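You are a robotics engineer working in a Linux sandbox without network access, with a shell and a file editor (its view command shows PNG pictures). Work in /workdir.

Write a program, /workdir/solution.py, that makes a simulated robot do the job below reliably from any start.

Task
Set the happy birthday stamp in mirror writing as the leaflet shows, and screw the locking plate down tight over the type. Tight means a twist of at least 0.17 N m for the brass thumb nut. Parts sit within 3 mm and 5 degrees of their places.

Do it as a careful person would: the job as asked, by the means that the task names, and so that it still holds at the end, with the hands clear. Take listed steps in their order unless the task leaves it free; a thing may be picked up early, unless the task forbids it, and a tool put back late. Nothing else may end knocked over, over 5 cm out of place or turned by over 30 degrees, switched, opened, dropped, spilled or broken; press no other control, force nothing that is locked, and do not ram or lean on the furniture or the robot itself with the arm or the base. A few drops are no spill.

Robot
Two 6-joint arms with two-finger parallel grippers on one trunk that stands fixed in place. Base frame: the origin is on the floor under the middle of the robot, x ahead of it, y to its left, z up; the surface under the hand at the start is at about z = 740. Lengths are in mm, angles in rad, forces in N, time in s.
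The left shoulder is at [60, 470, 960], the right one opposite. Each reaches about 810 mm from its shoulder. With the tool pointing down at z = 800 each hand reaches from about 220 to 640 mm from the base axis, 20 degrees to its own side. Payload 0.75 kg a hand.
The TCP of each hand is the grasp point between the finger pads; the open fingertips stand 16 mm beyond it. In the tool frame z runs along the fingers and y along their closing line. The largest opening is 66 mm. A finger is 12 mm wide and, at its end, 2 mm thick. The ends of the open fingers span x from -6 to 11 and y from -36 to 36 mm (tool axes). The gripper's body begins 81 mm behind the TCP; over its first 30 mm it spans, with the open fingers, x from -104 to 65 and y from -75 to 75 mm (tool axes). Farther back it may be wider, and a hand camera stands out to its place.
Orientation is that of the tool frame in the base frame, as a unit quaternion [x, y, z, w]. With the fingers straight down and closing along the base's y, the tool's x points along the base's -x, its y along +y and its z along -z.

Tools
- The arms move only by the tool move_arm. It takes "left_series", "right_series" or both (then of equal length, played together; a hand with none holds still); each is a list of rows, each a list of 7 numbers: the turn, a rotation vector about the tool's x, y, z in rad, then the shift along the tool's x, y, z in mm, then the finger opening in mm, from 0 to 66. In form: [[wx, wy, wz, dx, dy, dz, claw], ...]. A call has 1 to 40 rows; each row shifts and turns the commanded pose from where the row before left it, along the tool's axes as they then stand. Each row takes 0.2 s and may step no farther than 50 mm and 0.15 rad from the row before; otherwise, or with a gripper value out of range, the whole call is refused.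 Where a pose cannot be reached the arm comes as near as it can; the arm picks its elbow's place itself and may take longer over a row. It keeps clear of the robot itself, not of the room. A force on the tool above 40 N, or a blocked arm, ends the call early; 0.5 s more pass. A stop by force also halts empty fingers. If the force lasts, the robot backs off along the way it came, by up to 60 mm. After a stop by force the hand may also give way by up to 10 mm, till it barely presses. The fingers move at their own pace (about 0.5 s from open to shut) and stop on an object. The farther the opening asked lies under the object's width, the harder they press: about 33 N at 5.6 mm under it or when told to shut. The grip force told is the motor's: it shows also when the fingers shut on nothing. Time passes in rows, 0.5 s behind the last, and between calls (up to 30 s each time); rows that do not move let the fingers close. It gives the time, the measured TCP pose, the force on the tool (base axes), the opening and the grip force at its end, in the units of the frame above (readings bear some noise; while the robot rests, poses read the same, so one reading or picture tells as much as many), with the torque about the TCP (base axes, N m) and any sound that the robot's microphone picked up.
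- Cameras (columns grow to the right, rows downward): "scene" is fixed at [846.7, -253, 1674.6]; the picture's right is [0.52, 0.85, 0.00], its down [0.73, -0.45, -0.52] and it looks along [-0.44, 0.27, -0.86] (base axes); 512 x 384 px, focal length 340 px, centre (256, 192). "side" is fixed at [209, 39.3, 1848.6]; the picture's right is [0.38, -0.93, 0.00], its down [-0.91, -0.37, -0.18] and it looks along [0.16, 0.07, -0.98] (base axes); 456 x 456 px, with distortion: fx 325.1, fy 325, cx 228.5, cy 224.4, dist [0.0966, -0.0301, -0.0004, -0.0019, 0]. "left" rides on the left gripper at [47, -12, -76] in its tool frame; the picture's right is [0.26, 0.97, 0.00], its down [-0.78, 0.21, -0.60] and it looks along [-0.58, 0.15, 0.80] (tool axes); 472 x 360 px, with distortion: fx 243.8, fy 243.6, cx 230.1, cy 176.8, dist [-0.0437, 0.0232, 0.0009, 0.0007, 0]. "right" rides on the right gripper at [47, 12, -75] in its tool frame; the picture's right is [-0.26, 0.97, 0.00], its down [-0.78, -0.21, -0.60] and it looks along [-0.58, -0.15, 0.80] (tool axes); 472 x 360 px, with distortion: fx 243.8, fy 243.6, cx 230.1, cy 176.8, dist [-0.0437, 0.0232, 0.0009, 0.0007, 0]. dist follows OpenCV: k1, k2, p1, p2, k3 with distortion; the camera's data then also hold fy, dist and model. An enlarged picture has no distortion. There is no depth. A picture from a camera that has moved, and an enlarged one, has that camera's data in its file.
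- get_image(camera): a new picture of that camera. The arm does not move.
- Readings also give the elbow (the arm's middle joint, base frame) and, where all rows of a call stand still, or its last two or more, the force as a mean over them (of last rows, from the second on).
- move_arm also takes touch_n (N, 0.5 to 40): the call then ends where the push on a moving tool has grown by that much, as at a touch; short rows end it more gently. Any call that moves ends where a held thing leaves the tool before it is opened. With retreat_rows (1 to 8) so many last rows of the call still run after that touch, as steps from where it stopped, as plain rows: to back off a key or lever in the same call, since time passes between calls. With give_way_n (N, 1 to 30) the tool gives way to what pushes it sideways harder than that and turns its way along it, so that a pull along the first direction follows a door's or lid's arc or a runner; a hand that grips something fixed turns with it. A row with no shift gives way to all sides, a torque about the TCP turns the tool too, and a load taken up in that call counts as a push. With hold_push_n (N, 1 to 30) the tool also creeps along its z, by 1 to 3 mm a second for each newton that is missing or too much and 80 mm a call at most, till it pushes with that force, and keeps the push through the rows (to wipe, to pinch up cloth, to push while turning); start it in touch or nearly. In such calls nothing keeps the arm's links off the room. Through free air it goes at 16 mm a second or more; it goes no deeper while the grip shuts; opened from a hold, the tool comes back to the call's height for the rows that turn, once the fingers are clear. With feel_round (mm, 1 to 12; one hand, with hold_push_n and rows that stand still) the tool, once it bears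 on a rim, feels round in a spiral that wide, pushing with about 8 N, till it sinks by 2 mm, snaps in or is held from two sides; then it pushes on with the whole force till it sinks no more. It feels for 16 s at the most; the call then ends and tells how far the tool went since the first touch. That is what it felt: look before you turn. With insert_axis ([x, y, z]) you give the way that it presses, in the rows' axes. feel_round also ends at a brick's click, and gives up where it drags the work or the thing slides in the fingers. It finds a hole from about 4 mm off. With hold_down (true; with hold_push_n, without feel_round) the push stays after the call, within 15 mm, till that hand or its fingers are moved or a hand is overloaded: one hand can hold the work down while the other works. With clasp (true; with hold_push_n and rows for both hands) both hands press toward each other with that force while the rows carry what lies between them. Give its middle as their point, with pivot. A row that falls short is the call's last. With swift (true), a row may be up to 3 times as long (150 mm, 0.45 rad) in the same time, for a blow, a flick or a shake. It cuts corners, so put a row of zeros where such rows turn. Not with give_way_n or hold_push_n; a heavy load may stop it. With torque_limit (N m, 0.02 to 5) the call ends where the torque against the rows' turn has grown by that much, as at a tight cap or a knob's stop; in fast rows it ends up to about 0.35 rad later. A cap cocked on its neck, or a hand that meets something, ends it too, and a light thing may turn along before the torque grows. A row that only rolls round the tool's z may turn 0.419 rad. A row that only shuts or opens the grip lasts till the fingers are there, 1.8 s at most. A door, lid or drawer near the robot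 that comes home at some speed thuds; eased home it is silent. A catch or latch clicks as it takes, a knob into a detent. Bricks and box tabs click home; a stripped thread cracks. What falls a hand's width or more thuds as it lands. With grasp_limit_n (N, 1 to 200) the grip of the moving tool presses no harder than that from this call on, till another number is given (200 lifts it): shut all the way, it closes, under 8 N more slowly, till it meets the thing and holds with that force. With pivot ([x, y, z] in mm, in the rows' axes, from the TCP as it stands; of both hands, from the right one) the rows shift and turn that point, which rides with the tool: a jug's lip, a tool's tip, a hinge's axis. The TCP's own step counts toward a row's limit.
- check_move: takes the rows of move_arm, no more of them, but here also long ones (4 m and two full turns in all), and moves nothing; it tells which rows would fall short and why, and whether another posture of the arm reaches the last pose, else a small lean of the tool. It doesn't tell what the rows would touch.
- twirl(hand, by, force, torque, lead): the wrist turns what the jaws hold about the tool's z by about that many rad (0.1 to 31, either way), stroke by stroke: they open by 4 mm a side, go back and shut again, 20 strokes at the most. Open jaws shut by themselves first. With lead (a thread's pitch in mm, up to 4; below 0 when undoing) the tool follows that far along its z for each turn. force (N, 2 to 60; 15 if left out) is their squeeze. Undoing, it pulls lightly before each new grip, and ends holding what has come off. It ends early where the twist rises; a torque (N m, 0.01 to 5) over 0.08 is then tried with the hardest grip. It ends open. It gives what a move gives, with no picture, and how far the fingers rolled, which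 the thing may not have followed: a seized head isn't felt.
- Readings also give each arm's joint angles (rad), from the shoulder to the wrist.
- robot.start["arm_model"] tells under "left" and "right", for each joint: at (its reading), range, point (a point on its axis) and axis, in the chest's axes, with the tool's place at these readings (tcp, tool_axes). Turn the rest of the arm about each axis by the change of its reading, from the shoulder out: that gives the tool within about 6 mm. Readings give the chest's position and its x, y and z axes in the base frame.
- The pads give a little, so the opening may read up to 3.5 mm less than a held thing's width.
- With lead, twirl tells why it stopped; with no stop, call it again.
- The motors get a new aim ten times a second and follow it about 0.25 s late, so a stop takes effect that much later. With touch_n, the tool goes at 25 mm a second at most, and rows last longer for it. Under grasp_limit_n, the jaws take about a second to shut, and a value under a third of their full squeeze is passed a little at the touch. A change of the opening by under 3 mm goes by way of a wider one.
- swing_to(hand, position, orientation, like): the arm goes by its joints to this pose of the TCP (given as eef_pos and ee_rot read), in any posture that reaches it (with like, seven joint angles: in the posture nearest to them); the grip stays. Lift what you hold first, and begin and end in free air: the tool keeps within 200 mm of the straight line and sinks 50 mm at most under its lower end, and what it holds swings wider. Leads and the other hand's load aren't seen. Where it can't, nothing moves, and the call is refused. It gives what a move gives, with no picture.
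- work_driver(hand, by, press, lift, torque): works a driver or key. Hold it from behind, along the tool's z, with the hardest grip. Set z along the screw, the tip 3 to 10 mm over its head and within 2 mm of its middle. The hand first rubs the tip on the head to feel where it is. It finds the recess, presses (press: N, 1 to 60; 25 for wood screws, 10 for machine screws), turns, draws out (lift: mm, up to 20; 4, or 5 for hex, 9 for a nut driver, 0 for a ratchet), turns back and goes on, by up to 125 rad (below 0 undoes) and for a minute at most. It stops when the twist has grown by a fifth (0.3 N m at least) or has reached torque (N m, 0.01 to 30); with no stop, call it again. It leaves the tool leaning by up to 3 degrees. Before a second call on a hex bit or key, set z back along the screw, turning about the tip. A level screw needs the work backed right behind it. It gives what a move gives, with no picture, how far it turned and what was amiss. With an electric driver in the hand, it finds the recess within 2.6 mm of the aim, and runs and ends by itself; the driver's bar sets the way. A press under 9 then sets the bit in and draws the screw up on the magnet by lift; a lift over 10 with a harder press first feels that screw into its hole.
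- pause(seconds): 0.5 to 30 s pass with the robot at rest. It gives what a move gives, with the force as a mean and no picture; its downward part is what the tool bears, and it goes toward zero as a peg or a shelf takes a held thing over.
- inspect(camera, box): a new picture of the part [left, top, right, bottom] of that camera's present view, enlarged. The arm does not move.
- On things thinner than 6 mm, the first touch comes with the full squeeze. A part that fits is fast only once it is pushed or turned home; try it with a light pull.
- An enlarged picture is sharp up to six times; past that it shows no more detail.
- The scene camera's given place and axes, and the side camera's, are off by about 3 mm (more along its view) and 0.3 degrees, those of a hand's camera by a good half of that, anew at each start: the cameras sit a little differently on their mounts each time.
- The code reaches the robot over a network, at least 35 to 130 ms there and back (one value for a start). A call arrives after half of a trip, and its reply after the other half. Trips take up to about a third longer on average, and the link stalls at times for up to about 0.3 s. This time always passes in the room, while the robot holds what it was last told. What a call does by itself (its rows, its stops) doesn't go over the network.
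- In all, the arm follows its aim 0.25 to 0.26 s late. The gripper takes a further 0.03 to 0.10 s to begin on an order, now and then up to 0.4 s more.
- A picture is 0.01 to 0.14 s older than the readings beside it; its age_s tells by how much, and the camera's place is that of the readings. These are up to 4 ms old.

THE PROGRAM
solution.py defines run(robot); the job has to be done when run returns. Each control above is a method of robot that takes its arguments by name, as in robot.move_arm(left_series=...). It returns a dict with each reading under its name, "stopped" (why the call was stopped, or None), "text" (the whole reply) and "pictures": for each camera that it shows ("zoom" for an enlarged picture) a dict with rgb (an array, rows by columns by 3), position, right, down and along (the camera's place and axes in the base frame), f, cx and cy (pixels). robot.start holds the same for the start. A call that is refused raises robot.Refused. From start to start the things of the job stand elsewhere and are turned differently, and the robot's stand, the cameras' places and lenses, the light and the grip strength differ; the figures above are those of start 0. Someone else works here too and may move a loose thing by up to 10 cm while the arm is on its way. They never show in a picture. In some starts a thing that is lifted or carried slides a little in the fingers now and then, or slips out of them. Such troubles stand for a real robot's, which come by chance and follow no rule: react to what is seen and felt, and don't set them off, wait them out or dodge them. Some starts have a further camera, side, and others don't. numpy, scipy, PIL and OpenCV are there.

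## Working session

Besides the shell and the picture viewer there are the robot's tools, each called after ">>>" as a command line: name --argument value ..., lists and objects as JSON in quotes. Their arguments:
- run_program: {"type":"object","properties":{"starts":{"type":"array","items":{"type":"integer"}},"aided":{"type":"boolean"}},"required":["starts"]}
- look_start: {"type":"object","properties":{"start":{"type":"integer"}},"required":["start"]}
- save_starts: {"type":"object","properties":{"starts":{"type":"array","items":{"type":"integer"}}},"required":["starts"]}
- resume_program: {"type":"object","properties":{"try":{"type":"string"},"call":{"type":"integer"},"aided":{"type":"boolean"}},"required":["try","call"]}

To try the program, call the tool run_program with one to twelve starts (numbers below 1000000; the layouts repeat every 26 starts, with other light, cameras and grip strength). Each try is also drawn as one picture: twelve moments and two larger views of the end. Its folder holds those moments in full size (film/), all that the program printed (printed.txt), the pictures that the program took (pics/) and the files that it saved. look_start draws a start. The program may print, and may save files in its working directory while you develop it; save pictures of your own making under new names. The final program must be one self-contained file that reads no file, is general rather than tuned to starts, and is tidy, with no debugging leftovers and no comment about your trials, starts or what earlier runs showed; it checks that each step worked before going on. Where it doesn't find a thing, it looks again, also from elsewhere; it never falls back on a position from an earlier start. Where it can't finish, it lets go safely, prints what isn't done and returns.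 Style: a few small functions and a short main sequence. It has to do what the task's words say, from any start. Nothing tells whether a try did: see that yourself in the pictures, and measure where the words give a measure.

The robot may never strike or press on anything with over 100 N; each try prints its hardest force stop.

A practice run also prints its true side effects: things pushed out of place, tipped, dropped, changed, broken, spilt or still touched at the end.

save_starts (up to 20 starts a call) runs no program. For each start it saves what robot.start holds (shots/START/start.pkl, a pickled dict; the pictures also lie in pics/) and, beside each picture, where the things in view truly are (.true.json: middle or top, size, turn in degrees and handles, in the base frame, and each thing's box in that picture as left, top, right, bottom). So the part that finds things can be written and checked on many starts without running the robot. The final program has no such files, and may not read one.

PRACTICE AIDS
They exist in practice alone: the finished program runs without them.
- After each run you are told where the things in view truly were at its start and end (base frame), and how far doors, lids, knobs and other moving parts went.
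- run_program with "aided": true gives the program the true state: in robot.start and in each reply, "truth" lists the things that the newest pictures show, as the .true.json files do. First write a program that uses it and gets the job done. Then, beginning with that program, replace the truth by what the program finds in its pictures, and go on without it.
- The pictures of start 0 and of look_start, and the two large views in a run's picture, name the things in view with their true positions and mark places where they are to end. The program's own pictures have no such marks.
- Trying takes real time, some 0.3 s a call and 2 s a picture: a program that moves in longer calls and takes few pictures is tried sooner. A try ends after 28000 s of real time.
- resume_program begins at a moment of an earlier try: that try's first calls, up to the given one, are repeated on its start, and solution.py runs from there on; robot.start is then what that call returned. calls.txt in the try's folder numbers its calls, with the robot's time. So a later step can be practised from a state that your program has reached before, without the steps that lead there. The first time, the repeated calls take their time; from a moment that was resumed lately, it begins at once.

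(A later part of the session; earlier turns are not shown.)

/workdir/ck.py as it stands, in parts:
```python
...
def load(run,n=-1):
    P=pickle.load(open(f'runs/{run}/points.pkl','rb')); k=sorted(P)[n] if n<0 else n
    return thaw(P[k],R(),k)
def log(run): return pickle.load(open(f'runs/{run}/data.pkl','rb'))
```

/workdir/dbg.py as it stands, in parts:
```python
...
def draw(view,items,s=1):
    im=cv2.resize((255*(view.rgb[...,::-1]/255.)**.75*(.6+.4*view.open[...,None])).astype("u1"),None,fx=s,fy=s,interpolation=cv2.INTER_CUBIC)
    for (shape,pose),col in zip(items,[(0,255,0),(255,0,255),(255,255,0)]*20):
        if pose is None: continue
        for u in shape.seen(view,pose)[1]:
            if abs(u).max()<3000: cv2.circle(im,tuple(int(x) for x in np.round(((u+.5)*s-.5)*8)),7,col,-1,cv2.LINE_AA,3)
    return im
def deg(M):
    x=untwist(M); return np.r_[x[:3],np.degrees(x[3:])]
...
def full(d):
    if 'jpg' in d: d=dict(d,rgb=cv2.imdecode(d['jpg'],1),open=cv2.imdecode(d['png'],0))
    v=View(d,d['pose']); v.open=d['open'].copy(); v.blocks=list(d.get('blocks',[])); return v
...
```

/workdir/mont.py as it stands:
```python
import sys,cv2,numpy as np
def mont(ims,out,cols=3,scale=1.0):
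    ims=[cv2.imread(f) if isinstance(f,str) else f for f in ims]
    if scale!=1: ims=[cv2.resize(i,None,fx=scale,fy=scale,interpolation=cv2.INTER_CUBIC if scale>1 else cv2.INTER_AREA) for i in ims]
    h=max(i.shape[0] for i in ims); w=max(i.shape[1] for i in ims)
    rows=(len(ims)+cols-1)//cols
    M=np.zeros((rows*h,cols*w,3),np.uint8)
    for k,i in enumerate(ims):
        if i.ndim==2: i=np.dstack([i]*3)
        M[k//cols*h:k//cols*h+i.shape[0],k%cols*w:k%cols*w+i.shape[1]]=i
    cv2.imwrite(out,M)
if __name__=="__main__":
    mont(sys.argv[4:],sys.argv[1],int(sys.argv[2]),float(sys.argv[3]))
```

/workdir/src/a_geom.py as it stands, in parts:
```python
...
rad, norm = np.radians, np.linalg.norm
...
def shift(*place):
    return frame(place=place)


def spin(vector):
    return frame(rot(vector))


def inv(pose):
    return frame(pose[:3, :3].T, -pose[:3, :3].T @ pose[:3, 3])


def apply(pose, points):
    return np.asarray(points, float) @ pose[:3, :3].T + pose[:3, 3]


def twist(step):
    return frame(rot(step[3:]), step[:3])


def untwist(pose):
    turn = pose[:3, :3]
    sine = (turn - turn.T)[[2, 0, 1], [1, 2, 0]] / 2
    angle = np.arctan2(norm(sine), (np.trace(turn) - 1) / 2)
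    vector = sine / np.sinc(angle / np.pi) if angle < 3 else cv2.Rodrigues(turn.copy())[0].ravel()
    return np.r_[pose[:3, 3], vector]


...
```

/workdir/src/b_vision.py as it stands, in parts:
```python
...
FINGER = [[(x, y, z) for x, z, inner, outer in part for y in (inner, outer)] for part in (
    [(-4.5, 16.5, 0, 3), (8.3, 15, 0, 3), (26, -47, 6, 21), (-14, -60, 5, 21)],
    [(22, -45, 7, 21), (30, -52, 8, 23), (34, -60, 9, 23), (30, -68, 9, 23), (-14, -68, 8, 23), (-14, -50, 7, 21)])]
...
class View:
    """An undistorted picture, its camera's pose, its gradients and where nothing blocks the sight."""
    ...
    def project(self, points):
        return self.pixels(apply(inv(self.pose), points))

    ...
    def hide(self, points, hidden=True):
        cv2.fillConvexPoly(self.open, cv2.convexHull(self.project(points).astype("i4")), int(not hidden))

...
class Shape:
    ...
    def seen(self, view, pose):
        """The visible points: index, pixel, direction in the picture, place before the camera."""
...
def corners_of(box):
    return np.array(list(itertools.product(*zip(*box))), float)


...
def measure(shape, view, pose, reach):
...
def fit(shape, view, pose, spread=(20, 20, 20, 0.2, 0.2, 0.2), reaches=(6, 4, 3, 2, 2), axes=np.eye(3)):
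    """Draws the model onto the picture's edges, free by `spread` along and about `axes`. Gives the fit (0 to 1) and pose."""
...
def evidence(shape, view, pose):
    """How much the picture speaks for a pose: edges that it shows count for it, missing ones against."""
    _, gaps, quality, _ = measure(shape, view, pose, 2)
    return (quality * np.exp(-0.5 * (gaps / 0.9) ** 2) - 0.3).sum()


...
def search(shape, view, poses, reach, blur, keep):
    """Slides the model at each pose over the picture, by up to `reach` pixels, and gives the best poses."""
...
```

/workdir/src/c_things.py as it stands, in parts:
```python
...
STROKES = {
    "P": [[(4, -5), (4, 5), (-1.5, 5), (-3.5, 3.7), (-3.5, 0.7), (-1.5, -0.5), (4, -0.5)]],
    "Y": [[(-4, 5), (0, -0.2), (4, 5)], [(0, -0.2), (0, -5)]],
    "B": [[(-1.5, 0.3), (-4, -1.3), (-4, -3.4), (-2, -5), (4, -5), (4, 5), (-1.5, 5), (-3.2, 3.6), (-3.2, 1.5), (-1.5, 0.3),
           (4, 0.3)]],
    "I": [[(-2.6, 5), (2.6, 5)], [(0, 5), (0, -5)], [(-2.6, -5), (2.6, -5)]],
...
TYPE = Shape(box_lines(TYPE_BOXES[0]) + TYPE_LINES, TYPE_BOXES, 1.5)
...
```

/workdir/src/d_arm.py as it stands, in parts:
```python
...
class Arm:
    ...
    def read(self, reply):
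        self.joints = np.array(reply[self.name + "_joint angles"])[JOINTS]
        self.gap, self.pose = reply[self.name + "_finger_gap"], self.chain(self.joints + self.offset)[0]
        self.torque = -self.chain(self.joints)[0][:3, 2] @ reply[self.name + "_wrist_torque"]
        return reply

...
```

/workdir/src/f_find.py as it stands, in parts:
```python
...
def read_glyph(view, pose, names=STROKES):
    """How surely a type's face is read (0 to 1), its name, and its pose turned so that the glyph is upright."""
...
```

```bash
cd /workdir; cat src/j_main.py dbg.py main.py mk.sh lg.sh ed.py
```

```text
# ---------------------------------------------------------------- the job

def get_bearings(bench):
    """Finds holder, plate, board and leaflet, and calibrates both arms."""
    robot, arms, middle = bench.robot, bench.arms, np.array([490.0, 20, BOARD])
    for arm in arms:
        arm.resync()
        arm.go_home()
    for _ in range(3):
        close, wide = fixed_views(robot, middle, 480), fixed_views(robot, middle + 130 * X, 900)
        holder = seek(arms, close, "holder", HOLDER, middle - 30 * X, np.arange(0, 360, 2.5), 160)
        plate = seek(arms, close, "plate", PLATE, middle + (95, 0, 8), np.arange(0, 180, 2.5), 160)
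        board = level(seek(arms, wide, "board", WORK_BOARD, middle, np.arange(-12, 13), 140), BOARD)
        leaflet = seek(arms, wide, "leaflet", LEAFLET, apply(board, 200 * X), np.arange(-25, 26), 90, spin(-Y * rad(60)))
        bench.holder = calibrate(arms, level(holder, BOARD))
        if bench.holder is not None:
            error = shift(*(bench.holder - holder)[:2, 3], 0)
            bench.board, bench.battens, bench.leaflet = error @ board, error @ level(plate, BOARD + 8), error @ leaflet
            bench.things, bench.lost = [Thing(PLATE, bench.battens, "plate")], bench.holder[:3, 3]
            say("cal", deg(bench.holder), STATE["resid"].std(0), len(STATE["resid"]))
            return
    raise GaveUp("the hands do not see the holder clearly")


def survey(bench):
    """Looks over the whole table for types and nuts."""
    for point in bench.tiles():
        bench.visit(point)
    bench.clear_doubts()
    say("survey", len(bench.things), *[f"{t.name}{t.middle().round().astype(int).tolist()}{np.degrees(np.arccos(t.pose[2, 2])):.0f}" for t in bench.things])


def find(bench, name, goal):
    """The loose part of that name, else a type that is unread or misread; but first whatever lies on the holder or is missing."""
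    def candidates():
        names, wanted = [t.name for t in bench.things + bench.placed], sum(LEAFLET_STEPS, [])
        return ([t for t in bench.things if t.shape is not PLATE and bench.ground(t.middle()) > BOARD]
                or [t for t in bench.things if t.name == name]
                or [t for t in bench.things if t.shape is TYPE and name in STROKES and names.count(t.name) > wanted.count(t.name)
                    and (t.name is None or t.tries < 2)])

    def complete():
        return bench.count() >= bench.known and candidates()

    if name == "plate" and not any(thing.shape is PLATE for thing in bench.things):
        bench.things.append(Thing(PLATE, bench.locate(PLATE, frame(bench.battens[:3, :3], bench.lost), name), name))
    if not complete():
        view_holder(bench, 0)
    bench.look_round(complete)
    bench.known = bench.count()
    if not candidates():
        raise GaveUp(f"no {name} is to be seen")
    shoulder = min((arm.shoulder for arm in bench.arms), key=lambda shoulder: norm(shoulder - goal))
    return min(candidates(), key=lambda t: norm(t.middle() - shoulder) + 1000 * (t.name not in (name, None)) * (t.tries + t.pose[2, 2]))


def fetch(bench, name, goals):
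    """Gets a part into a hand that can bring it to one of the goals (in the holder's frame). Gives that goal."""
    for _ in range(18):
        thing = find(bench, name, apply(bench.holder, goals[0][:3, 3]))
        bench.lost, thing.tries = thing.middle(), thing.tries + 1
        move = pick(bench, thing, [bench.holder @ goal for goal in goals if thing.name == name])
        if move and move[1]:
            return inv(bench.holder) @ move[0]
        if move:
            put_down(bench, move[0])
    raise GaveUp(f"the {name} could not be taken")


def set_aside(bench):
    """Lifts the load off the holder and puts it down on a free place."""
    arm, load = bench.load
    arm.line(shift(0, 0, HOVER) @ arm.pose)
    upright = standing(load.shape, rot(Z * heading(arm.pose @ load.pose)), free_spots(bench, bench.relief())[0])
    put_down(bench, bench.origin if load.shape is PLATE else upright)


def sits(bench, view, part):
    """Whether a picture shows a part in its place in the holder."""
    place = bench.holder @ part.pose
    score, seen = refit(part.shape, view, place, 3, (3, 3, 3, 0.03, 0.03, 0.03))
    sure, name, turned = read_glyph(view, seen) if part.shape is TYPE else (0, None, seen)
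    offset = untwist(inv(place) @ (turned if sure > 0.62 else seen))
    say("SET", part.name, score, deg(inv(place) @ seen), sure, name)
    clear = name == part.name if sure > 0.62 else score > (0.5 if part.shape is PLATE else 0.35)
    return clear and norm(offset[:3]) < 3.3 and norm(offset[3:]) < 0.08


def is_seated(bench, arm, part):
    """Checks that a part which the hand has just let go of is in its place; looks from farther off if in doubt."""
    point = apply(bench.holder, part.middle())
    view = arm.look(point, 1.2)
    view.blocks = [(bench.holder @ part.pose, part.shape.boxes)]
    track_holder(bench, view, point)
    view.blocks = [(bench.holder, bench.stamp.boxes)]
    note("set", view, [(part.shape, bench.holder @ part.pose)])
    return sits(bench, view, part) or sits(bench, view_holder(bench, part.pose[0, 3]), part)


def mount(bench, name, goals, lower, seat):
    """Brings a part over one of its goals and `lower`s it there. True if it ends in its place, at the height `seat`."""
    checkpoint(bench)
    goal = fetch(bench, name, goals)
    arm, load = bench.load
    if lower(bench, goal):
        part, bench.load = Thing(load.shape, shift(*goal[:2, 3], seat), name), None
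        let_go(arm, 5.5)
        if is_seated(bench, arm, part):
            bench.place(bench.placed + [part])
            return True
    elif bench.load:
        set_aside(bench)
    return False


def turned(pose, count):
    return [pose @ spin(Z * 2 * np.pi * k / count) for k in range(count)]


def proofread(bench):
    """Strikes off the types that do not stand in their pockets. True if there are none."""
    doubtful = [part for part in bench.placed if part.shape is TYPE]
    for slant, x in itertools.product((0, 20), (-36, 36)):
        near = [part for part in doubtful if abs(part.pose[0, 3] - x) < 40]
        if near:
            view = view_holder(bench, x, slant)
            doubtful = [part for part in doubtful if part not in near or not sits(bench, view, part)]
    bench.place([part for part in bench.placed if part not in doubtful])
    bench.lost = apply(bench.holder, doubtful[0].middle()) if doubtful else bench.lost
    return not doubtful


def set_types(bench):
    """Fills the pockets in the leaflet's order, each step from the middle outward, until all types stand right."""
    pockets = iter(POCKETS)
    order = [pair for step in LEAFLET_STEPS for pair in sorted(zip(step, pockets), key=lambda pair: abs(pair[1][0]))]
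    for _ in range(40):
        empty = [(name, pocket) for name, pocket in order if all(norm(part.pose[:2, 3] - pocket) > 1 for part in bench.placed)]
        if empty:
            name, pocket = empty[0]
            seated = mount(bench, name, turned(shift(*pocket, FLOOR), 2 if name in SYMMETRIC else 1), insert, FLOOR)
            if not seated and bench.ground(bench.lost) > BOARD:
                proofread(bench)
        elif proofread(bench):
            return
    raise GaveUp("not all types stand in their pockets")


def studs(bench):
    """Each arm with the stud on its side."""
    return list(zip(bench.arms, sorted(STUDS, key=lambda x: apply(bench.holder, x * X)[1])))


def draw_near(bench):
    """Slides each end of the holder toward the robot until the hand on that side can stand upright over its stud."""
    for arm, x in studs(bench) * 3:
        span = (apply(bench.holder, x * X) - arm.shoulder)[:2]
        if norm(span) > 586:
            bench.park(arm)
            grip_stud(bench, arm, x, False)
            arm.line(shift(np.sqrt(578 ** 2 - span[1] ** 2) - span[0], 0, 0) @ arm.pose, pace=8)
            pivot = bench.holder @ shift(-x, 0, 0)
            stud = apply(inv(pivot) @ arm.pose, 12 * Z)
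            bench.holder = pivot @ spin(Z * np.arctan(stud[1] / stud[0])) @ shift(x, 0, 0)
            let_go(arm, 15)
            stud = apply(bench.holder, x * X)
            if not track_holder(bench, arm.look(stud, 1.1), stud, True, 6):
                relocate(bench)


def has_nut(bench, x):
    view = view_holder(bench, x)
    view.blocks, stud = [], bench.holder @ shift(x, 0, NUT_SEAT + 5)
    score, nut = refit(NUT, view, stud, 5, (3, 3, 5, 0.02, 0.02, 0.01))
    say("has nut", score, deg(inv(stud) @ nut))
    return score > 0.35 and norm((nut - stud)[:2, 3]) < 5


def screw_on(bench, x):
    """Gets a nut onto the stud at `x` and runs it down to the plate."""
    for attempt in range(6):
        draw_near(bench)
        checkpoint(bench)
        if attempt and has_nut(bench, x):
            arm = next(arm for arm, stud in studs(bench) if stud == x)
            bench.park(arm)
            grip_stud(bench, arm, x, True)
        elif start_nut(bench, fetch(bench, "nut", turned(shift(x, 0, STUD_TOP), 12))):
            arm, bench.load = bench.load[0], None
        else:
            if bench.load:
                set_aside(bench)
            continue
        done = run_down(bench, arm, x)
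        let_go(arm, 5.5)
        if done:
            return bench.place(bench.placed + [Thing(NUT, shift(x, 0, NUT_SEAT), "nut")])
    raise GaveUp("a nut would not go onto its stud")


def cover(bench):
    """Lays the plate over the types, which are checked again whenever it had to be put back."""
    for _ in range(5):
        draw_near(bench)
        if mount(bench, "plate", turned(shift(0, 0, PLATE_SEAT + 3.5), 2), lay_plate, PLATE_SEAT):
            return
        if any(thing.shape is PLATE and bench.ground(thing.middle()) <= BOARD for thing in bench.things):
            set_types(bench)
    raise GaveUp("the plate would not go over the types")


def lock(bench):
    """Tightens the nuts by turns, each while the other hand holds the other, until neither gives any more."""
    draw_near(bench)
    checkpoint(bench)
    for arm, x in studs(bench):
        grip_stud(bench, arm, x, True)
    starts, firm = {arm: np.clip(arm.rolled() - STROKE / 2, -2.8, 2.8 - STROKE) for arm in bench.arms}, 0
    for arm, x in studs(bench) * 8:
        firm = firm + 1 if tighten(bench, arm, x, starts[arm]) else 0
        if firm == 4:
            probe(bench, starts)
            return
    raise GaveUp("the nuts are not sure to be tight")


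def withdraw(bench):
    """Puts down what is held, opens the hands and takes them away from the work."""
    with contextlib.suppress(GaveUp):
        if bench.load:
            set_aside(bench)
    busy = [arm for arm in bench.arms if not arm.parked]
    for arm in busy:
        arm.grip(min(66, arm.gap + 18))
    for arm in busy:
        arm.line(backed(arm.pose))
    bench.park()


import pickle, time
np.set_printoptions(precision=2,suppress=True,linewidth=200)
def draw(view,items,s=1):
    im=cv2.resize((255*(view.rgb[...,::-1]/255.)**.75*(.6+.4*view.open[...,None])).astype("u1"),None,fx=s,fy=s,interpolation=cv2.INTER_CUBIC)
    for (shape,pose),col in zip(items,[(0,255,0),(255,0,255),(255,255,0)]*20):
        if pose is None: continue
        for u in shape.seen(view,pose)[1]:
            if abs(u).max()<3000: cv2.circle(im,tuple(int(x) for x in np.round(((u+.5)*s-.5)*8)),7,col,-1,cv2.LINE_AA,3)
    return im
def deg(M):
    x=untwist(M); return np.r_[x[:3],np.degrees(x[3:])]
def lite(v): return dict(jpg=cv2.imencode('.jpg',v.rgb,[cv2.IMWRITE_JPEG_QUALITY,97])[1],f=v.focal,cx=v.centre[0],cy=v.centre[1],pose=v.pose,png=cv2.imencode('.png',v.open)[1],blocks=list(v.blocks))
def full(d):
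    if 'jpg' in d: d=dict(d,rgb=cv2.imdecode(d['jpg'],1),open=cv2.imdecode(d['png'],0))
    v=View(d,d['pose']); v.open=d['open'].copy(); v.blocks=list(d.get('blocks',[])); return v
LOG=[]; STATE={}; TEXT=[]
SHAPES=dict(TYPE=TYPE,NUT=NUT,HOLDER=HOLDER,PLATE=PLATE,WORK_BOARD=WORK_BOARD,LEAFLET=LEAFLET); SNAME={v:k for k,v in SHAPES.items()}
def note(tag,view,items,*more):
    LOG.append((tag,lite(view),[(SNAME.get(s) or (s.points.astype('f4'),s.ways.astype('f2'),s.signed,s.boxes),p) for s,p in items],*more))
def say(*a):
    TEXT.append(f"[{len(LOG)} t{STATE.get('t',0):.0f} c{STATE.get('n',0)}] "+" ".join(f"{x:.2f}" if isinstance(x,(float,np.floating)) else str(x) for x in a))
class Spy:
    def __init__(s,r): s.r=r; s.start=r.start; s.Refused=r.Refused
    def __getattr__(s,n):
        def f(**k):
            STATE['n']=STATE.get('n',0)+1; x=getattr(s.r,n)(**k); STATE['t']=x.get('t',STATE.get('t',0)); STATE['last']=x
            odd=[l for l in x['text'].split('\n') if l.split(':')[0] not in x and 'icture' not in l and 'pics' not in l]
            if odd: say('TEXT',n,' | '.join(odd)[:400])
            return x
        return f
POINTS={}
def checkpoint(b):
    th=lambda T:[dict(vars(t),shape=SNAME[t.shape]) for t in T]
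    d=dict(vars(b),robot=None,stamp=None,arms=[dict(vars(a),robot=None,partner=None,lens=dict(a.lens,rgb=a.lens['rgb'].shape)) for a in b.arms],things=th(b.things),placed=th(b.placed),load=b.load and (b.arms.index(b.load[0]),th(b.load[1:])))
    POINTS[STATE['n']]=pickle.dumps(d); say("CHECKPOINT",STATE['n'])
def thaw(blob,robot,n):
    d=pickle.loads(blob); STATE['n']=n
    def obj(c,x): o=c.__new__(c); vars(o).update(x); return o
    th=lambda T:[obj(Thing,dict(dict(tries=0),**dict(t,shape=SHAPES[t['shape']]))) for t in T]
    b=obj(Bench,dict(d,robot=robot,things=th(d['things']),placed=th(d['placed']),arms=[obj(Arm,dict(a,robot=robot,lens=dict(a['lens'],rgb=np.zeros(a['lens']['rgb'],'u1')))) for a in d['arms']]))
    b.stamp=stamp_with([p for p in b.placed if p.shape is not NUT]); b.lost=d.get("lost",b.holder[:3,3]); b.known=d.get("known",0); b.doubts=d.get("doubts",[]); b.failures=d.get("failures",[])
    b.arms[1].partner,b.arms[0].partner=b.arms
    if b.load: b.load=(b.arms[b.load[0]],th(b.load[1])[0])
    return b
def dev(f):
    def run(robot):
        import traceback
        try: f(Spy(robot))
        except Exception: TEXT.append(traceback.format_exc()); print(TEXT[-1][-260:])
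        open('log.txt','w').write("\n".join(TEXT)+"\n"); pickle.dump(LOG,open('data.pkl','wb')); pickle.dump(POINTS,open('points.pkl','wb')); print("cpu",round(time.process_time()),"t",STATE.get('t'))
    return run
def shp(n):
    if isinstance(n,str): return SHAPES[n]
    o=Shape.__new__(Shape); o.outline=np.zeros(0,int); o.points,o.ways,o.signed,o.boxes=n[0].astype(float),n[1].astype(float),n[2],n[3]; o.corners=np.concatenate([corners_of(b) for b in o.boxes]); o.middle=(o.corners.min(0)+o.corners.max(0))/2; return o
def probe(bench,starts):
    for arm,x in studs(bench):
        arm.roll(starts[arm],0.4,40); centre_on_nut(bench,arm,x,NUT_SEAT); arm.grip(0); T=[]
        for k in range(7):
            arm.roll(arm.rolled()+0.03,0.06,0); T.append(round(arm.torque*100))
        say("  probe",arm.name,T)
@dev
def run(robot):
    bench=thaw(RESUME[0],robot,RESUME[1]) if RESUME else Bench(robot)
    try:
        if not RESUME: get_bearings(bench); survey(bench)
        if not any(p.shape is PLATE for p in bench.placed):
            set_types(bench)
            cover(bench)
        for x in STUDS:
            if not any(p.shape is NUT and p.pose[0,3]==x for p in bench.placed): screw_on(bench,x)
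        lock(bench)
        print("DONE")
    except GaveUp as why:
        say("GAVEUP",why); print("GAVEUP",why)
    withdraw(bench)
#!/bin/sh
# mk.sh [run call]: dev build, optionally resuming from a checkpoint
cd /workdir; cat src/*.py dbg.py main.py > solution.py
if [ -n "$1" ]; then python -c "
import pickle,glob;P=pickle.load(open(glob.glob('runs/$1*')[0]+'/points.pkl','rb'));print('RESUME=(%r,%d)'%(P[$2],$2))" >> solution.py; else echo "RESUME=None" >> solution.py; fi
python -c "import solution"
#!/bin/sh
# compact log: lg.sh 029_start0
grep -v "settle\|CHECK" runs/$1/log.txt | sed -E 's/ +/ /g; s/np.float32//; s/(\.[0-9])[0-9]+/\1/g; s/\[ /[/g' | awk '
{ i=index($0,"] "); head=substr($0,1,i); rest=substr($0,i+2);
  if (rest ~ /^held/) { split(rest,a," "); pend=" held " a[2]; if (a[2]<0.5 || rest ~ /\[[^]]*[ \[]-?[2-9][0-9]*\.[0-9]/) pend=" " rest; if (ph!="") print ph; ph=head pend; next }
  if (rest ~ /^holder/) { split(rest,a," "); p=" h " a[2]; if (a[2]<0.4 || rest ~ /\[-?[3-9]\.|\[[^ ]* -?[3-9]\.|\[-?[1-9][0-9]\.|\[[^ ]* -?[1-9][0-9]\./) p=" " rest; if (ph=="") ph=head; ph=ph p; next }
  if (ph!="" && (rest ~ /^load/ || rest ~ /^nut/)) { print ph " " rest; ph=""; next }
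  if (ph!="") { print ph; ph="" }
  print }' | cut -c1-170
def sub(p,a,b,n=1):
    p='/workdir/src/'+p; s=open(p).read(); assert a in s,(p,a); open(p,'w').write(s.replace(a,b) if n==0 else s.replace(a,b,n))
def cut(p,a,b,new):
    p='/workdir/src/'+p; s=open(p).read(); i=s.index(a); j=s.index(b,i) if b else len(s); open(p,'w').write(s[:i]+new+s[j:])
```

```bash
cd /workdir; cat ck.py sh.py; ls runs | tail -30; cat > an54.py <<'E'
from ck import *
import re,glob
rows=[]
for r in sorted(glob.glob('runs/035_*')+glob.glob('runs/039_*')):
    L=open(r+'/log.txt').read().split('\n')
    for i,l in enumerate(L):
        m=re.match(r'\[(\d+) t\d+ c\d+\]\s+held (\S+) \[(.*)\] (\S+)',l)
        if m:
            d=np.array(m[3].split(),float)
            if np.linalg.norm(d[3:])>3.5 or np.linalg.norm(d[:3])>3.5: print(r[5:],l, '|', L[i+1][:40])
E
python an54.py | sed -E 's/ +/ /g' | cut -c1-150 | head -120
```

```text
from solution import *
import glob
class R:
    class Refused(Exception): pass
def load(run,n=-1):
    P=pickle.load(open(f'runs/{run}/points.pkl','rb')); k=sorted(P)[n] if n<0 else n
    return thaw(P[k],R(),k)
def log(run): return pickle.load(open(f'runs/{run}/data.pkl','rb'))
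import sys,glob; sys.path.insert(0,'/workdir')
from solution import *
from mont import mont
L=pickle.load(open('runs/'+sys.argv[1]+'/data.pkl','rb'))
ims=[]
for i in sys.argv[2:]:
    l=L[int(i)]; im=draw(full(l[1]),[(shp(n),p) for n,p in l[2]],1); cv2.putText(im,f'{i} {l[0]}',(4,16),0,.55,(0,0,255),2); ims.append(im)
mont(ims,'v/a.png',3 if len(ims)<7 else 4,1.3 if len(ims)<7 else 1)
032_start4
032_start6
032_start7
032_start8
034_start9
035_start11
035_start13
035_start14
035_start16
035_start2
035_start4
035_start5
035_start7
035_start8
035_start9
036_start14
037_start14
038_start14
039_start14
039_start2
039_start27
039_start29
039_start36
039_start37
039_start38
039_start39
039_start41
039_start43
039_start44
039_start5
035_start11 [103 t573 c285] held 0.60 [ 4.39 0.37 0.33 0.3 -6.06 -0.49] 13.90 | [104 t573 c285] rest 0 2.52
035_start13 [45 t268 c109] held 0.58 [-1.38 -0.16 -3.69 0.08 -0.01 -0.3 ] 14.00 | [46 t268 c109] rest 0 0.00
035_start4 [100 t590 c282] held 0.53 [ 0.56 0.41 3.07 0.29 -3.82 -0.43] 13.70 | [100 t590 c282] rest 0 4.27
035_start7 [135 t780 c377] held 0.58 [-0.62 0.27 -3.92 -0.18 -0.83 0.27] 13.90 | [136 t780 c377] rest 0 1.98
035_start7 [150 t858 c422] held 0.51 [ 6.57 0.58 -0.7 0.76 -0.37 -0.49] 14.20 | [151 t860 c424] held 0.59 [-0.04 -0.11
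035_start8 [84 t559 c211] held 0.52 [-0.96 0.71 -4.24 1.09 2.81 -0.09] 12.20 | [85 t559 c211] rest 0 0.08
035_start8 [202 t1314 c548] held 0.52 [-1.34 -0.24 -6.03 -0.07 2.09 0.1 ] 14.00 | [202 t1314 c548] rest 0 0.09
035_start8 [220 t1420 c608] held 0.53 [ 1.23 0.07 -3.48 0.27 -0.8 0.6 ] 13.60 | [221 t1420 c608] rest 2 4.69
035_start8 [221 t1425 c610] held 0.54 [ 3.82 -0.38 0.59 -0.14 -8.34 0.2 ] 13.60 | [221 t1425 c610] rest 0 1.09
035_start9 [131 t722 c357] held 0.52 [ 6.77 -1.47 -4.39 -0.25 -9.33 0.61] 14.00 | [132 t722 c357] rest 0 1.12
039_start14 [109 t611 c296] held 0.51 [-0.58 -3.69 -0.9 -5.1 0.23 -1.45] 13.10 | [110 t611 c296] rest 0 3.69
039_start14 [131 t726 c363] held 0.55 [ 4.02 -0.47 -0.4 -0.08 -5.79 -0.05] 13.50 | [132 t733 c365] held 0.47 [ 0.5 0.24
039_start14 [140 t770 c386] held 0.55 [ 3.5 -0.06 -1.46 0.23 -7.08 0.4 ] 14.00 | [140 t770 c386] holder 0.59 [ 3.22 0.
039_start14 [151 t814 c414] held 0.58 [-2.86 -0.46 0.68 -0.89 6.44 0.07] 14.00 | [151 t814 c414] rest 0 0.01
039_start2 [55 t321 c133] held 0.55 [-8.48 0.8 3.37 -0.31 16.63 0.27] 13.90 | [55 t321 c133] holder 0.71 [-0.65 0.3
039_start2 [61 t339 c145] held 0.59 [-1.28 -0.22 -2.07 -0.14 4.08 -0.13] 13.90 | [61 t339 c145] holder 0.79 [ 1.29 1.2
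039_start2 [67 t359 c160] held 0.55 [ 10.43 -0.28 -1.73 0.76 -19.94 -0.33] 13.90 | [67 t359 c160] rest 0 0.17
039_start27 [48 t301 c127] held 0.60 [-7.28 0.21 -3. -0.08 8.99 0.12] 13.80 | [49 t303 c128] resync 40 [ -1.75 -27.79 
039_start27 [160 t998 c434] held 0.60 [-3.97 -0.24 2.43 -0.81 10.8 -0.09] 14.20 | [160 t998 c434] holder 0.68 [ 1.01 0.
039_start27 [432 t2103 c1216] held 0.65 [ 7.29 -0.02 2.02 0.23 -15.49 0.28] 13.80 | [432 t2103 c1216] holder 0.52 [ 0.02 
039_start27 [438 t2115 c1228] held 0.56 [-8.37 -0.2 2.9 -0.32 21.14 -0.05] 14.10 | [438 t2115 c1228] holder 0.22 [ 1.22 -
039_start27 [443 t2145 c1247] held 0.70 [ 3.69 0.13 2.66 0.04 -10.65 0.03] 13.80 | [443 t2145 c1247] holder 0.64 [ 1.02 
039_start27 [463 t2198 c1295] held 0.63 [-1.66 0.07 1.57 0. 5.86 0.14] 14.20 | [463 t2198 c1295] holder 0.56 [ 0.66 -
039_start27 [468 t2207 c1305] held 0.65 [-3.07 -0.08 1.38 -0.4 10.24 -0.06] 14.20 | [468 t2207 c1305] holder 0.56 [-0.09 
039_start36 [108 t630 c298] held 0.51 [-2.21 -0.25 -3.7 -0.17 2.07 -0.13] 13.70 | [109 t630 c298] rest 0 1.71
039_start38 [83 t518 c232] held 0.55 [ 2.63 -0.42 -0.12 -0.75 -4.53 0.21] 13.70 | [83 t518 c232] holder 0.59 [ 2.44 0.4
039_start38 [96 t577 c272] held 0.50 [ 2.75 0.03 -3.14 0.52 0.24 -0.1 ] 14.10 | [97 t579 c274] held 0.41 [ 0.36 -0.5 
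039_start39 [86 t658 c239] held 0.54 [ 2.05 -0.26 1.24 -0.3 -4.12 -0.51] 13.60 | [86 t658 c239] holder 0.58 [-0.8 0.0
039_start39 [134 t793 c363] held 0.64 [-4.3 -0.24 1.79 -0.74 10.6 0.5 ] 13.90 | [134 t793 c363] holder 0.61 [ 0.1 -0.
039_start39 [346 t1389 c907] held 0.55 [-0.02 0.46 -0.94 -0.2 -3.59 -0.44] 14.10 | [347 t1392 c909] held 0.54 [-0.45 0.0
039_start39 [538 t1895 c1395] held 0.55 [-0.16 0.45 1.35 -0.28 -4.1 -0.75] 13.80 | [539 t1897 c1397] held 0.50 [-0.02 -0.
039_start41 [121 t712 c324] held 0.64 [-0.66 -0.45 -4.78 -0.26 0.5 -0.12] 14.00 | [122 t712 c324] rest 0 0.14
039_start43 [52 t316 c128] held 0.58 [ 0.88 0.47 -0.67 0. -4.01 -0.03] 13.70 | [53 t320 c130] held 0.59 [-0.4 0. 
039_start44 [71 t437 c192] held 0.55 [ 4.1 -0.36 1.52 0.34 -3.42 -0.26] 13.70 | [72 t440 c194] held 0.56 [-0.55 -0.08 
039_start44 [131 t751 c370] held 0.65 [-0.26 -3.16 1.85 -2.55 0.45 0.45] 13.00 | [131 t751 c370] rest 0 1.09
039_start44 [135 t784 c385] held 0.58 [ 0.05 1.4 -0.71 -3.62 -0.31 0.3 ] 12.90 | [136 t784 c385] rest 0 1.60
039_start44 [179 t1046 c527] held 0.72 [-0.59 -0.03 -0.11 0.14 9.34 -0.5 ] 58.30 | [179 t1046 c527] holder 0.65 [ 0.01 -1
039_start5 [47 t317 c123] held 0.53 [ 1.02 -0.16 -3.43 0.01 0.84 -0.1 ] 13.80 | [48 t325 c125] held 0.47 [ 0.47 -0.13 
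039_start5 [59 t374 c156] held 0.46 [-1.81 0.32 -3.37 0.45 0.01 -0.2 ] 13.90 | [60 t380 c158] held 0.51 [-0.24 0.77 
039_start5 [89 t516 c237] held 0.63 [-0.91 3.61 -0.27 3.15 0.77 0.47] 12.80 | [90 t516 c237] rest 1 5.61
```

```bash
cd /workdir; ./mk.sh; cat > an55.py <<'E'
from ck import *
from mont import mont
import re
cases=[('039_start27',48),('039_start27',160),('039_start2',55),('039_start2',61),('039_start39',134),('039_start14',131),('039_start14',140),('035_start7',150),('039_start38',83),('039_start44',71),('039_start38',96),('039_start5',47)]
ims=[]
for r,i in cases:
    L=log(r); l=L[i]
    T=[t for t in open(f'runs/{r}/log.txt') if t.startswith(f'[{i} ') and 'held' in t][0]
    d=np.array(re.search(r'held \S+ \[(.*)\]',T)[1].split(),float); d[3:]=rad(d[3:])
    v=full(l[1]); seen=l[2][0][1]; prior=seen@inv(twist(d))
    if l[0]=='sight':
        v.open[:]=1
    c=v.project(apply(seen,TYPE.middle)).astype(int)
    im=draw(v,[(TYPE,seen),(TYPE,prior)],1); raw=draw(v,[],1)
    def crop(im):
        im=cv2.copyMakeBorder(im,150,150,150,150,0); return im[c[1]+150-110:c[1]+150+110,c[0]+150-90:c[0]+150+90]
    o=np.hstack([crop(raw),crop(im)]); cv2.putText(o,f'{r[4:]} {i} {l[0]}',(4,16),0,.5,(0,0,255),1); ims.append(o)
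mont(ims,'v/a.png',3,1.4)
E
python an55.py
```

```text
(no output)
```

View /workdir/v/a.png

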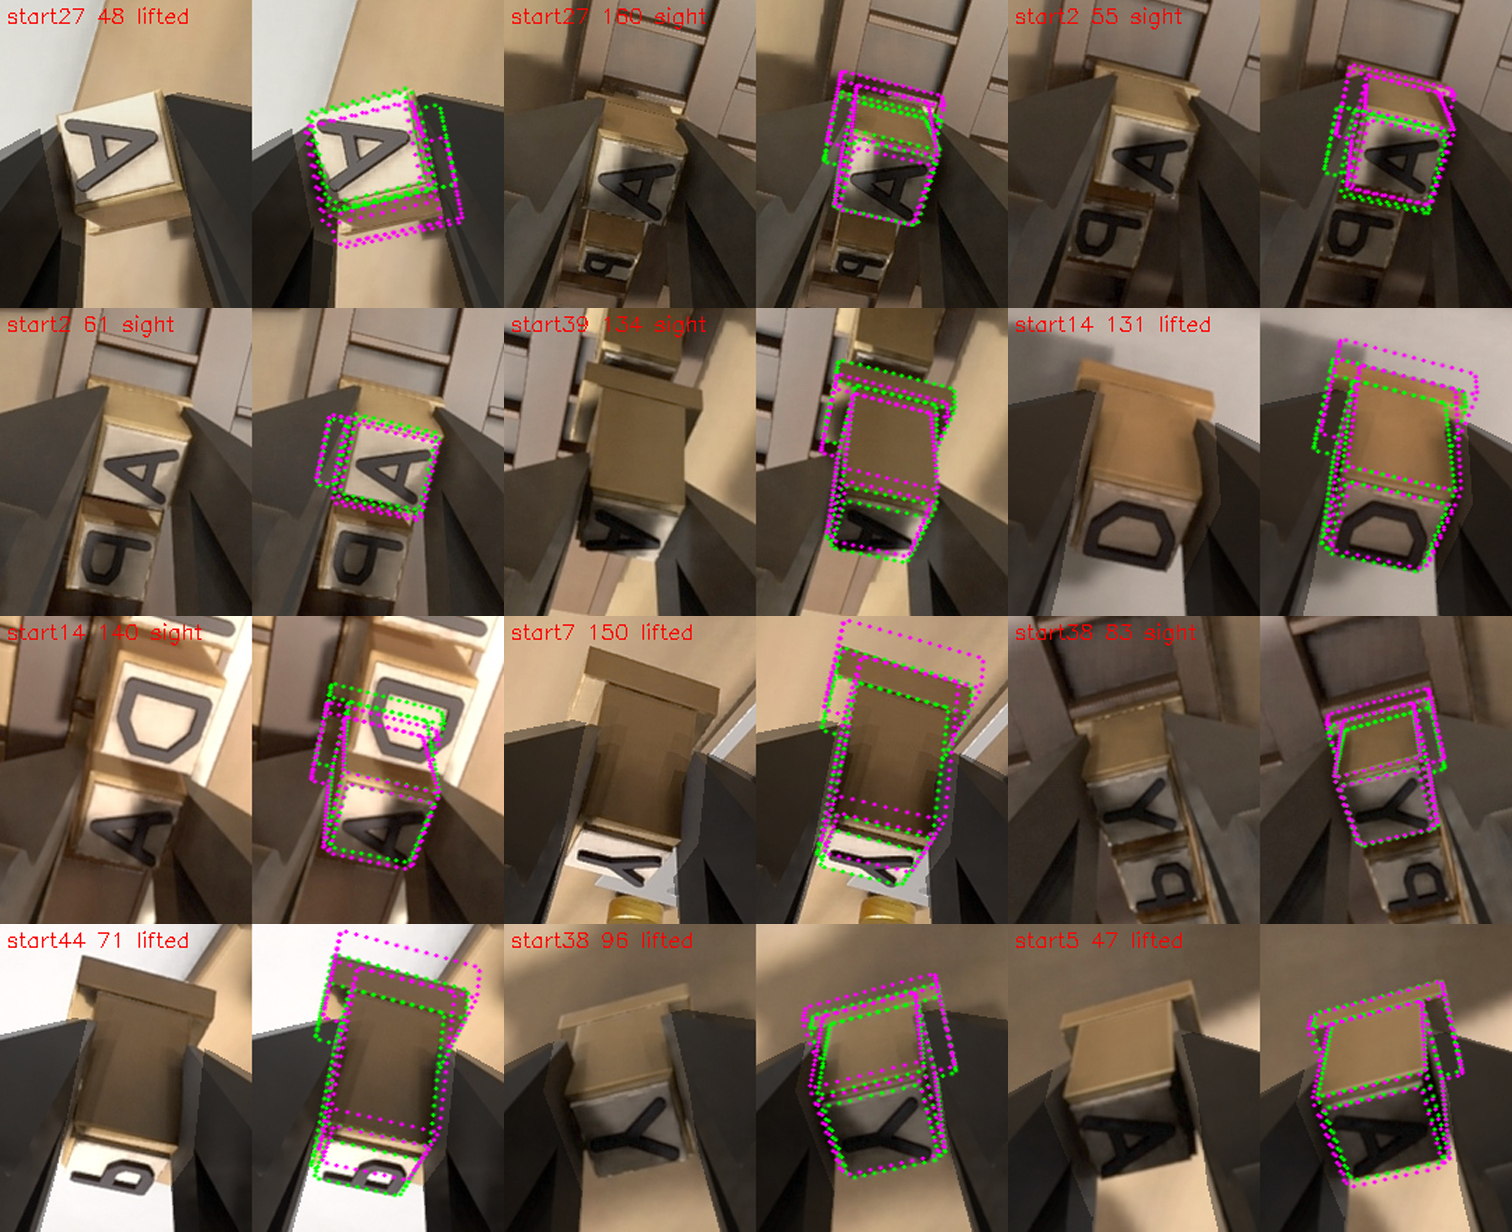

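```bash
cd /workdir; cat > an56.py <<'E'
from ck import *
import re,sys
out=[]
for r in sorted(glob.glob('runs/035_*')+glob.glob('runs/039_*')):
    r=r[5:]; L=log(r); b=load(r); arms={a.name:a for a in b.arms}; name=arm=None
    for t in open(f'runs/{r}/log.txt'):
        m=re.match(r'\[\d+ t\d+ c\d+\] plan (\S+) \[.*\] (\S+)',t)
        if m: name,arm=m[1],arms[m[2]]
        m=re.match(r'\[(\d+) t\d+ c\d+\]\s+held (\S+) \[(.*)\] (\S+)',t)
        if not m: continue
        i=int(m[1]); l=L[i]
        if l[0] not in('lifted','sight') or l[2][0][0]!='TYPE': continue
        d=np.array(m[3].split(),float); d[3:]=rad(d[3:])
        seen=l[2][0][1]; prior=seen@inv(twist(d)) if float(m[2])>0.4 else seen
        loose=l[0]=='lifted' or L[i-1][0]=='lifted'
        out.append(dict(run=r,i=i,tag=l[0],loose=loose,name=name,view=l[1],tool=l[1]['pose']@inv(arm.mount),gap=float(m[4]),prior=prior,old=seen,score=float(m[2])))
pickle.dump(out,open('held.pkl','wb')); print(len(out),sum(o['loose'] for o in out))
E
python an56.py; nproc
cat > an57.py <<'E'
from ck import *
from multiprocessing import Pool
H=pickle.load(open('held.pkl','rb'))
def mk(o):
    d=o['view']; v=View(dict(d,rgb=cv2.imdecode(d['jpg'],1)),d['pose']); v.blocks=list(d['blocks'])
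    for side, part in itertools.product((1, -1), FINGER):
        v.hide(apply(o['tool'], (part + Y * (o['gap'] / 2 + 0.3)) * [1, side, 1]))
    v.hide(apply(o['prior'], corners_of([(-9, -8, 8), (9, 8, 34)])), False)
    return v
def cands(o):
    view=mk(o); pose,axes,pivot=o['prior'],o['tool'][:3,:3],o['tool']@shift(2,0,12); loose=o['loose']
    spread = (2, 1, 2, 0.012, 0.015, 0.012) if loose else (0.4, 0.3, 0.4, 0.006, 0.012, 0.006)
    found=[fit(TYPE, view, pose, spread, axes=axes)]
    for angles in ([0],np.arange(-24,25,4)):
        poses = [pivot @ spin(Y * angle) @ inv(pivot) @ pose for angle in rad(angles)]
        found+=[fit(TYPE, view, p, (3, 3, 3, 0.012, 0.04, 0.012), axes=axes) for p in search(TYPE, view, poses, 32, 4, 4)]
    R=[]
    for s,p in found:
        sure,name,_=read_glyph(view,p,[o['name']]) if o['name'] in STROKES else (0,None,None)
        R.append(dict(s=s,p=p,e=evidence(TYPE,view,p),n=len(measure(TYPE,view,p,2)[1]),sure=sure if name else -1))
    return R
if __name__=='__main__':
    cv2.setNumThreads(1)
    with Pool() as P: C=P.map(cands,H,20)
    pickle.dump(C,open('cands.pkl','wb'))
E
time OMP_NUM_THREADS=1 python an57.py
```

```text
2492 938
2
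real	4m7.780s
user	7m23.690s
sys	0m45.601s
```

```bash
cd /workdir; cat > an58.py <<'E'
from an57 import *
from mont import mont
import sys
C=pickle.load(open('cands.pkl','rb'))
def choose(o,R,kr=0.5,ks=0.7,kg=40):
    def val(c):
        d=untwist(inv(o['prior'])@c['p']); mid=apply(inv(o['prior'])@c['p'],23*Z)-23*Z
        if abs((c['p']-o['prior'])[:3,3]@o['tool'][:3,1])>3 and c is not R[0]: return -99
        return c['e']-kr*np.degrees(norm(d[3:]))-ks*norm(mid)-(kg*max(0,0.62-c['sure']) if c['sure']>=0 else 0)
    if not o['loose'] and R[0]['s']>0.45: return R[0]
    return max(R,key=val)
def diff(a,b): return max(norm((a-b)[:3,3]), norm(apply(a,31*Z)-apply(b,31*Z)))
if __name__=='__main__':
    D=[]
    for k,(o,R) in enumerate(zip(H,C)):
        c=choose(o,R)
        if diff(c['p'],o['old'])>2.5: D.append((k,o,c,R))
    print(len(D))
    a=int(sys.argv[1]); ims=[]
    for k,o,c,R in D[a:a+20]:
        v=mk(o); ctr=v.project(apply(o['old'],TYPE.middle)).astype(int)
        def crop(im):
            im=cv2.copyMakeBorder(im,150,150,150,150,0); return im[ctr[1]+150-100:ctr[1]+150+100,ctr[0]+150-70:ctr[0]+150+70]
        im=np.hstack([crop(draw(v,[],1)),crop(draw(v,[(TYPE,c['p']),(TYPE,o['old'])],1))])
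        cv2.putText(im,f"{k} {o['run'][4:]} {o['i']} {o['tag']}",(4,14),0,.45,(0,0,255),1); ims.append(im)
        print(k,o['run'],o['i'],o['loose'],'new',deg(inv(o['prior'])@c['p']).round(1),round(c['e']),round(c['s'],2),'old',deg(inv(o['prior'])@o['old']).round(1),round(evidence(TYPE,v,o['old'])),o['score'])
    mont(ims,'v/a.png',5,1.25)
E
python an58.py 0 | sed -E 's/ +/ /g'
```

```text
90
25 035_start11 82 True new [-0.2 -1.1 -3.4 1. 0.2 -0.3] 33 0.44 old [0. 0. 0. 0. 0. 0.] 22 0.4
37 035_start11 100 False new [ 10.1 -0.2 1.2 -0.4 -17. 0.4] 29 0.43 old [-0.1 -0.1 0.1 -0.2 -0. -0.2] 16 0.47
213 035_start14 120 False new [-7.5 0.2 1.2 0.1 12.8 0.3] 28 0.45 old [-0.1 0.2 0. -0.1 -0. 0. ] 6 0.42
394 035_start4 50 True new [-2.6 -0.5 -0.1 0.3 4.3 -0.1] 44 0.65 old [ 0.6 -0.7 0.8 -0.3 -0.7 -0.1] 35 0.56
395 035_start4 51 True new [-3.6 -0.3 -1.4 -0.1 6. 0. ] 49 0.7 old [ 0.2 -0.2 -0.1 -0.2 -0.7 0. ] 38 0.6
425 035_start4 99 True new [ 1.4 0. 3.5 -0.2 -3.4 0.5] 35 0.48 old [0. 0. 0. 0. 0. 0.] -18 0.3
450 035_start4 139 False new [ 7.1 0.2 1.4 0.3 -11.6 0.4] 43 0.49 old [ 0. -0.1 -0. -0. -0. -0. ] 25 0.62
456 035_start4 151 False new [ 7.2 0. 1.7 0.1 -11.4 -0.1] 38 0.46 old [-0. 0. -0.1 0.1 0.1 0.1] 28 0.59
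467 035_start5 46 True new [-2.5 -0.5 -1.4 -0.1 6.6 -0.3] 35 0.47 old [ 0.6 -0.5 -1.3 0. 0.3 -0.4] 32 0.47
472 035_start5 53 True new [ 1.1 -0.2 -2.8 -0.2 -2.3 -0.1] 38 0.49 old [0. 0. 0. 0. 0. 0.] 25 0.4
474 035_start5 55 False new [ 3. -0.3 -0.5 -0.6 -7.2 0.2] 30 0.45 old [0. 0. 0. 0. 0. 0.] 3 0.32
475 035_start5 56 False new [-10.7 0.6 0.3 -0.7 15.8 -0.6] 26 0.42 old [-1.9 -0.1 -1.4 -0.2 2. -0.2] 4 0.5
477 035_start5 58 False new [-4.8 0.2 -0.8 0.4 7. -0.6] 22 0.39 old [ 0. 0. -0. -0. -0.1 -0. ] 7 0.46
480 035_start5 63 False new [-2.6 0.5 1.2 0.3 4. -0.1] 33 0.46 old [-0.2 0. 0.2 -0.1 -0. 0. ] 21 0.46
481 035_start5 64 False new [-9.7 0.1 0.4 0.1 16.7 -0.6] 21 0.39 old [-0. 0. 0.1 -0.1 -0.2 0. ] 6 0.43
506 035_start5 109 True new [-2.7 -0.1 0.2 -0.2 4.6 -0.3] 40 0.5 old [ 0.4 -0.2 -0.5 -0.1 -0.4 -0.3] 38 0.49
518 035_start5 127 True new [-0.2 0.8 -1.8 0.6 -4.1 -0.3] 29 0.44 old [-0.1 0.5 -0.7 0.5 -0.3 -0.3] 23 0.41
519 035_start5 128 False new [ 3.6 0.1 0.1 0.3 -8.9 -0.1] 32 0.46 old [0. 0. 0. 0. 0. 0.] 24 0.4
529 035_start5 180 True new [-0.4 -2.4 -1.8 0.3 0.1 -0.7] 28 0.42 old [0. 0. 0. 0. 0. 0.] -19 0.26
604 035_start7 150 True new [ 4.8 0.4 1.3 0.7 -2.7 -0.7] 24 0.41 old [ 6.6 0.6 -0.7 0.8 -0.4 -0.5] 44 0.51
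```

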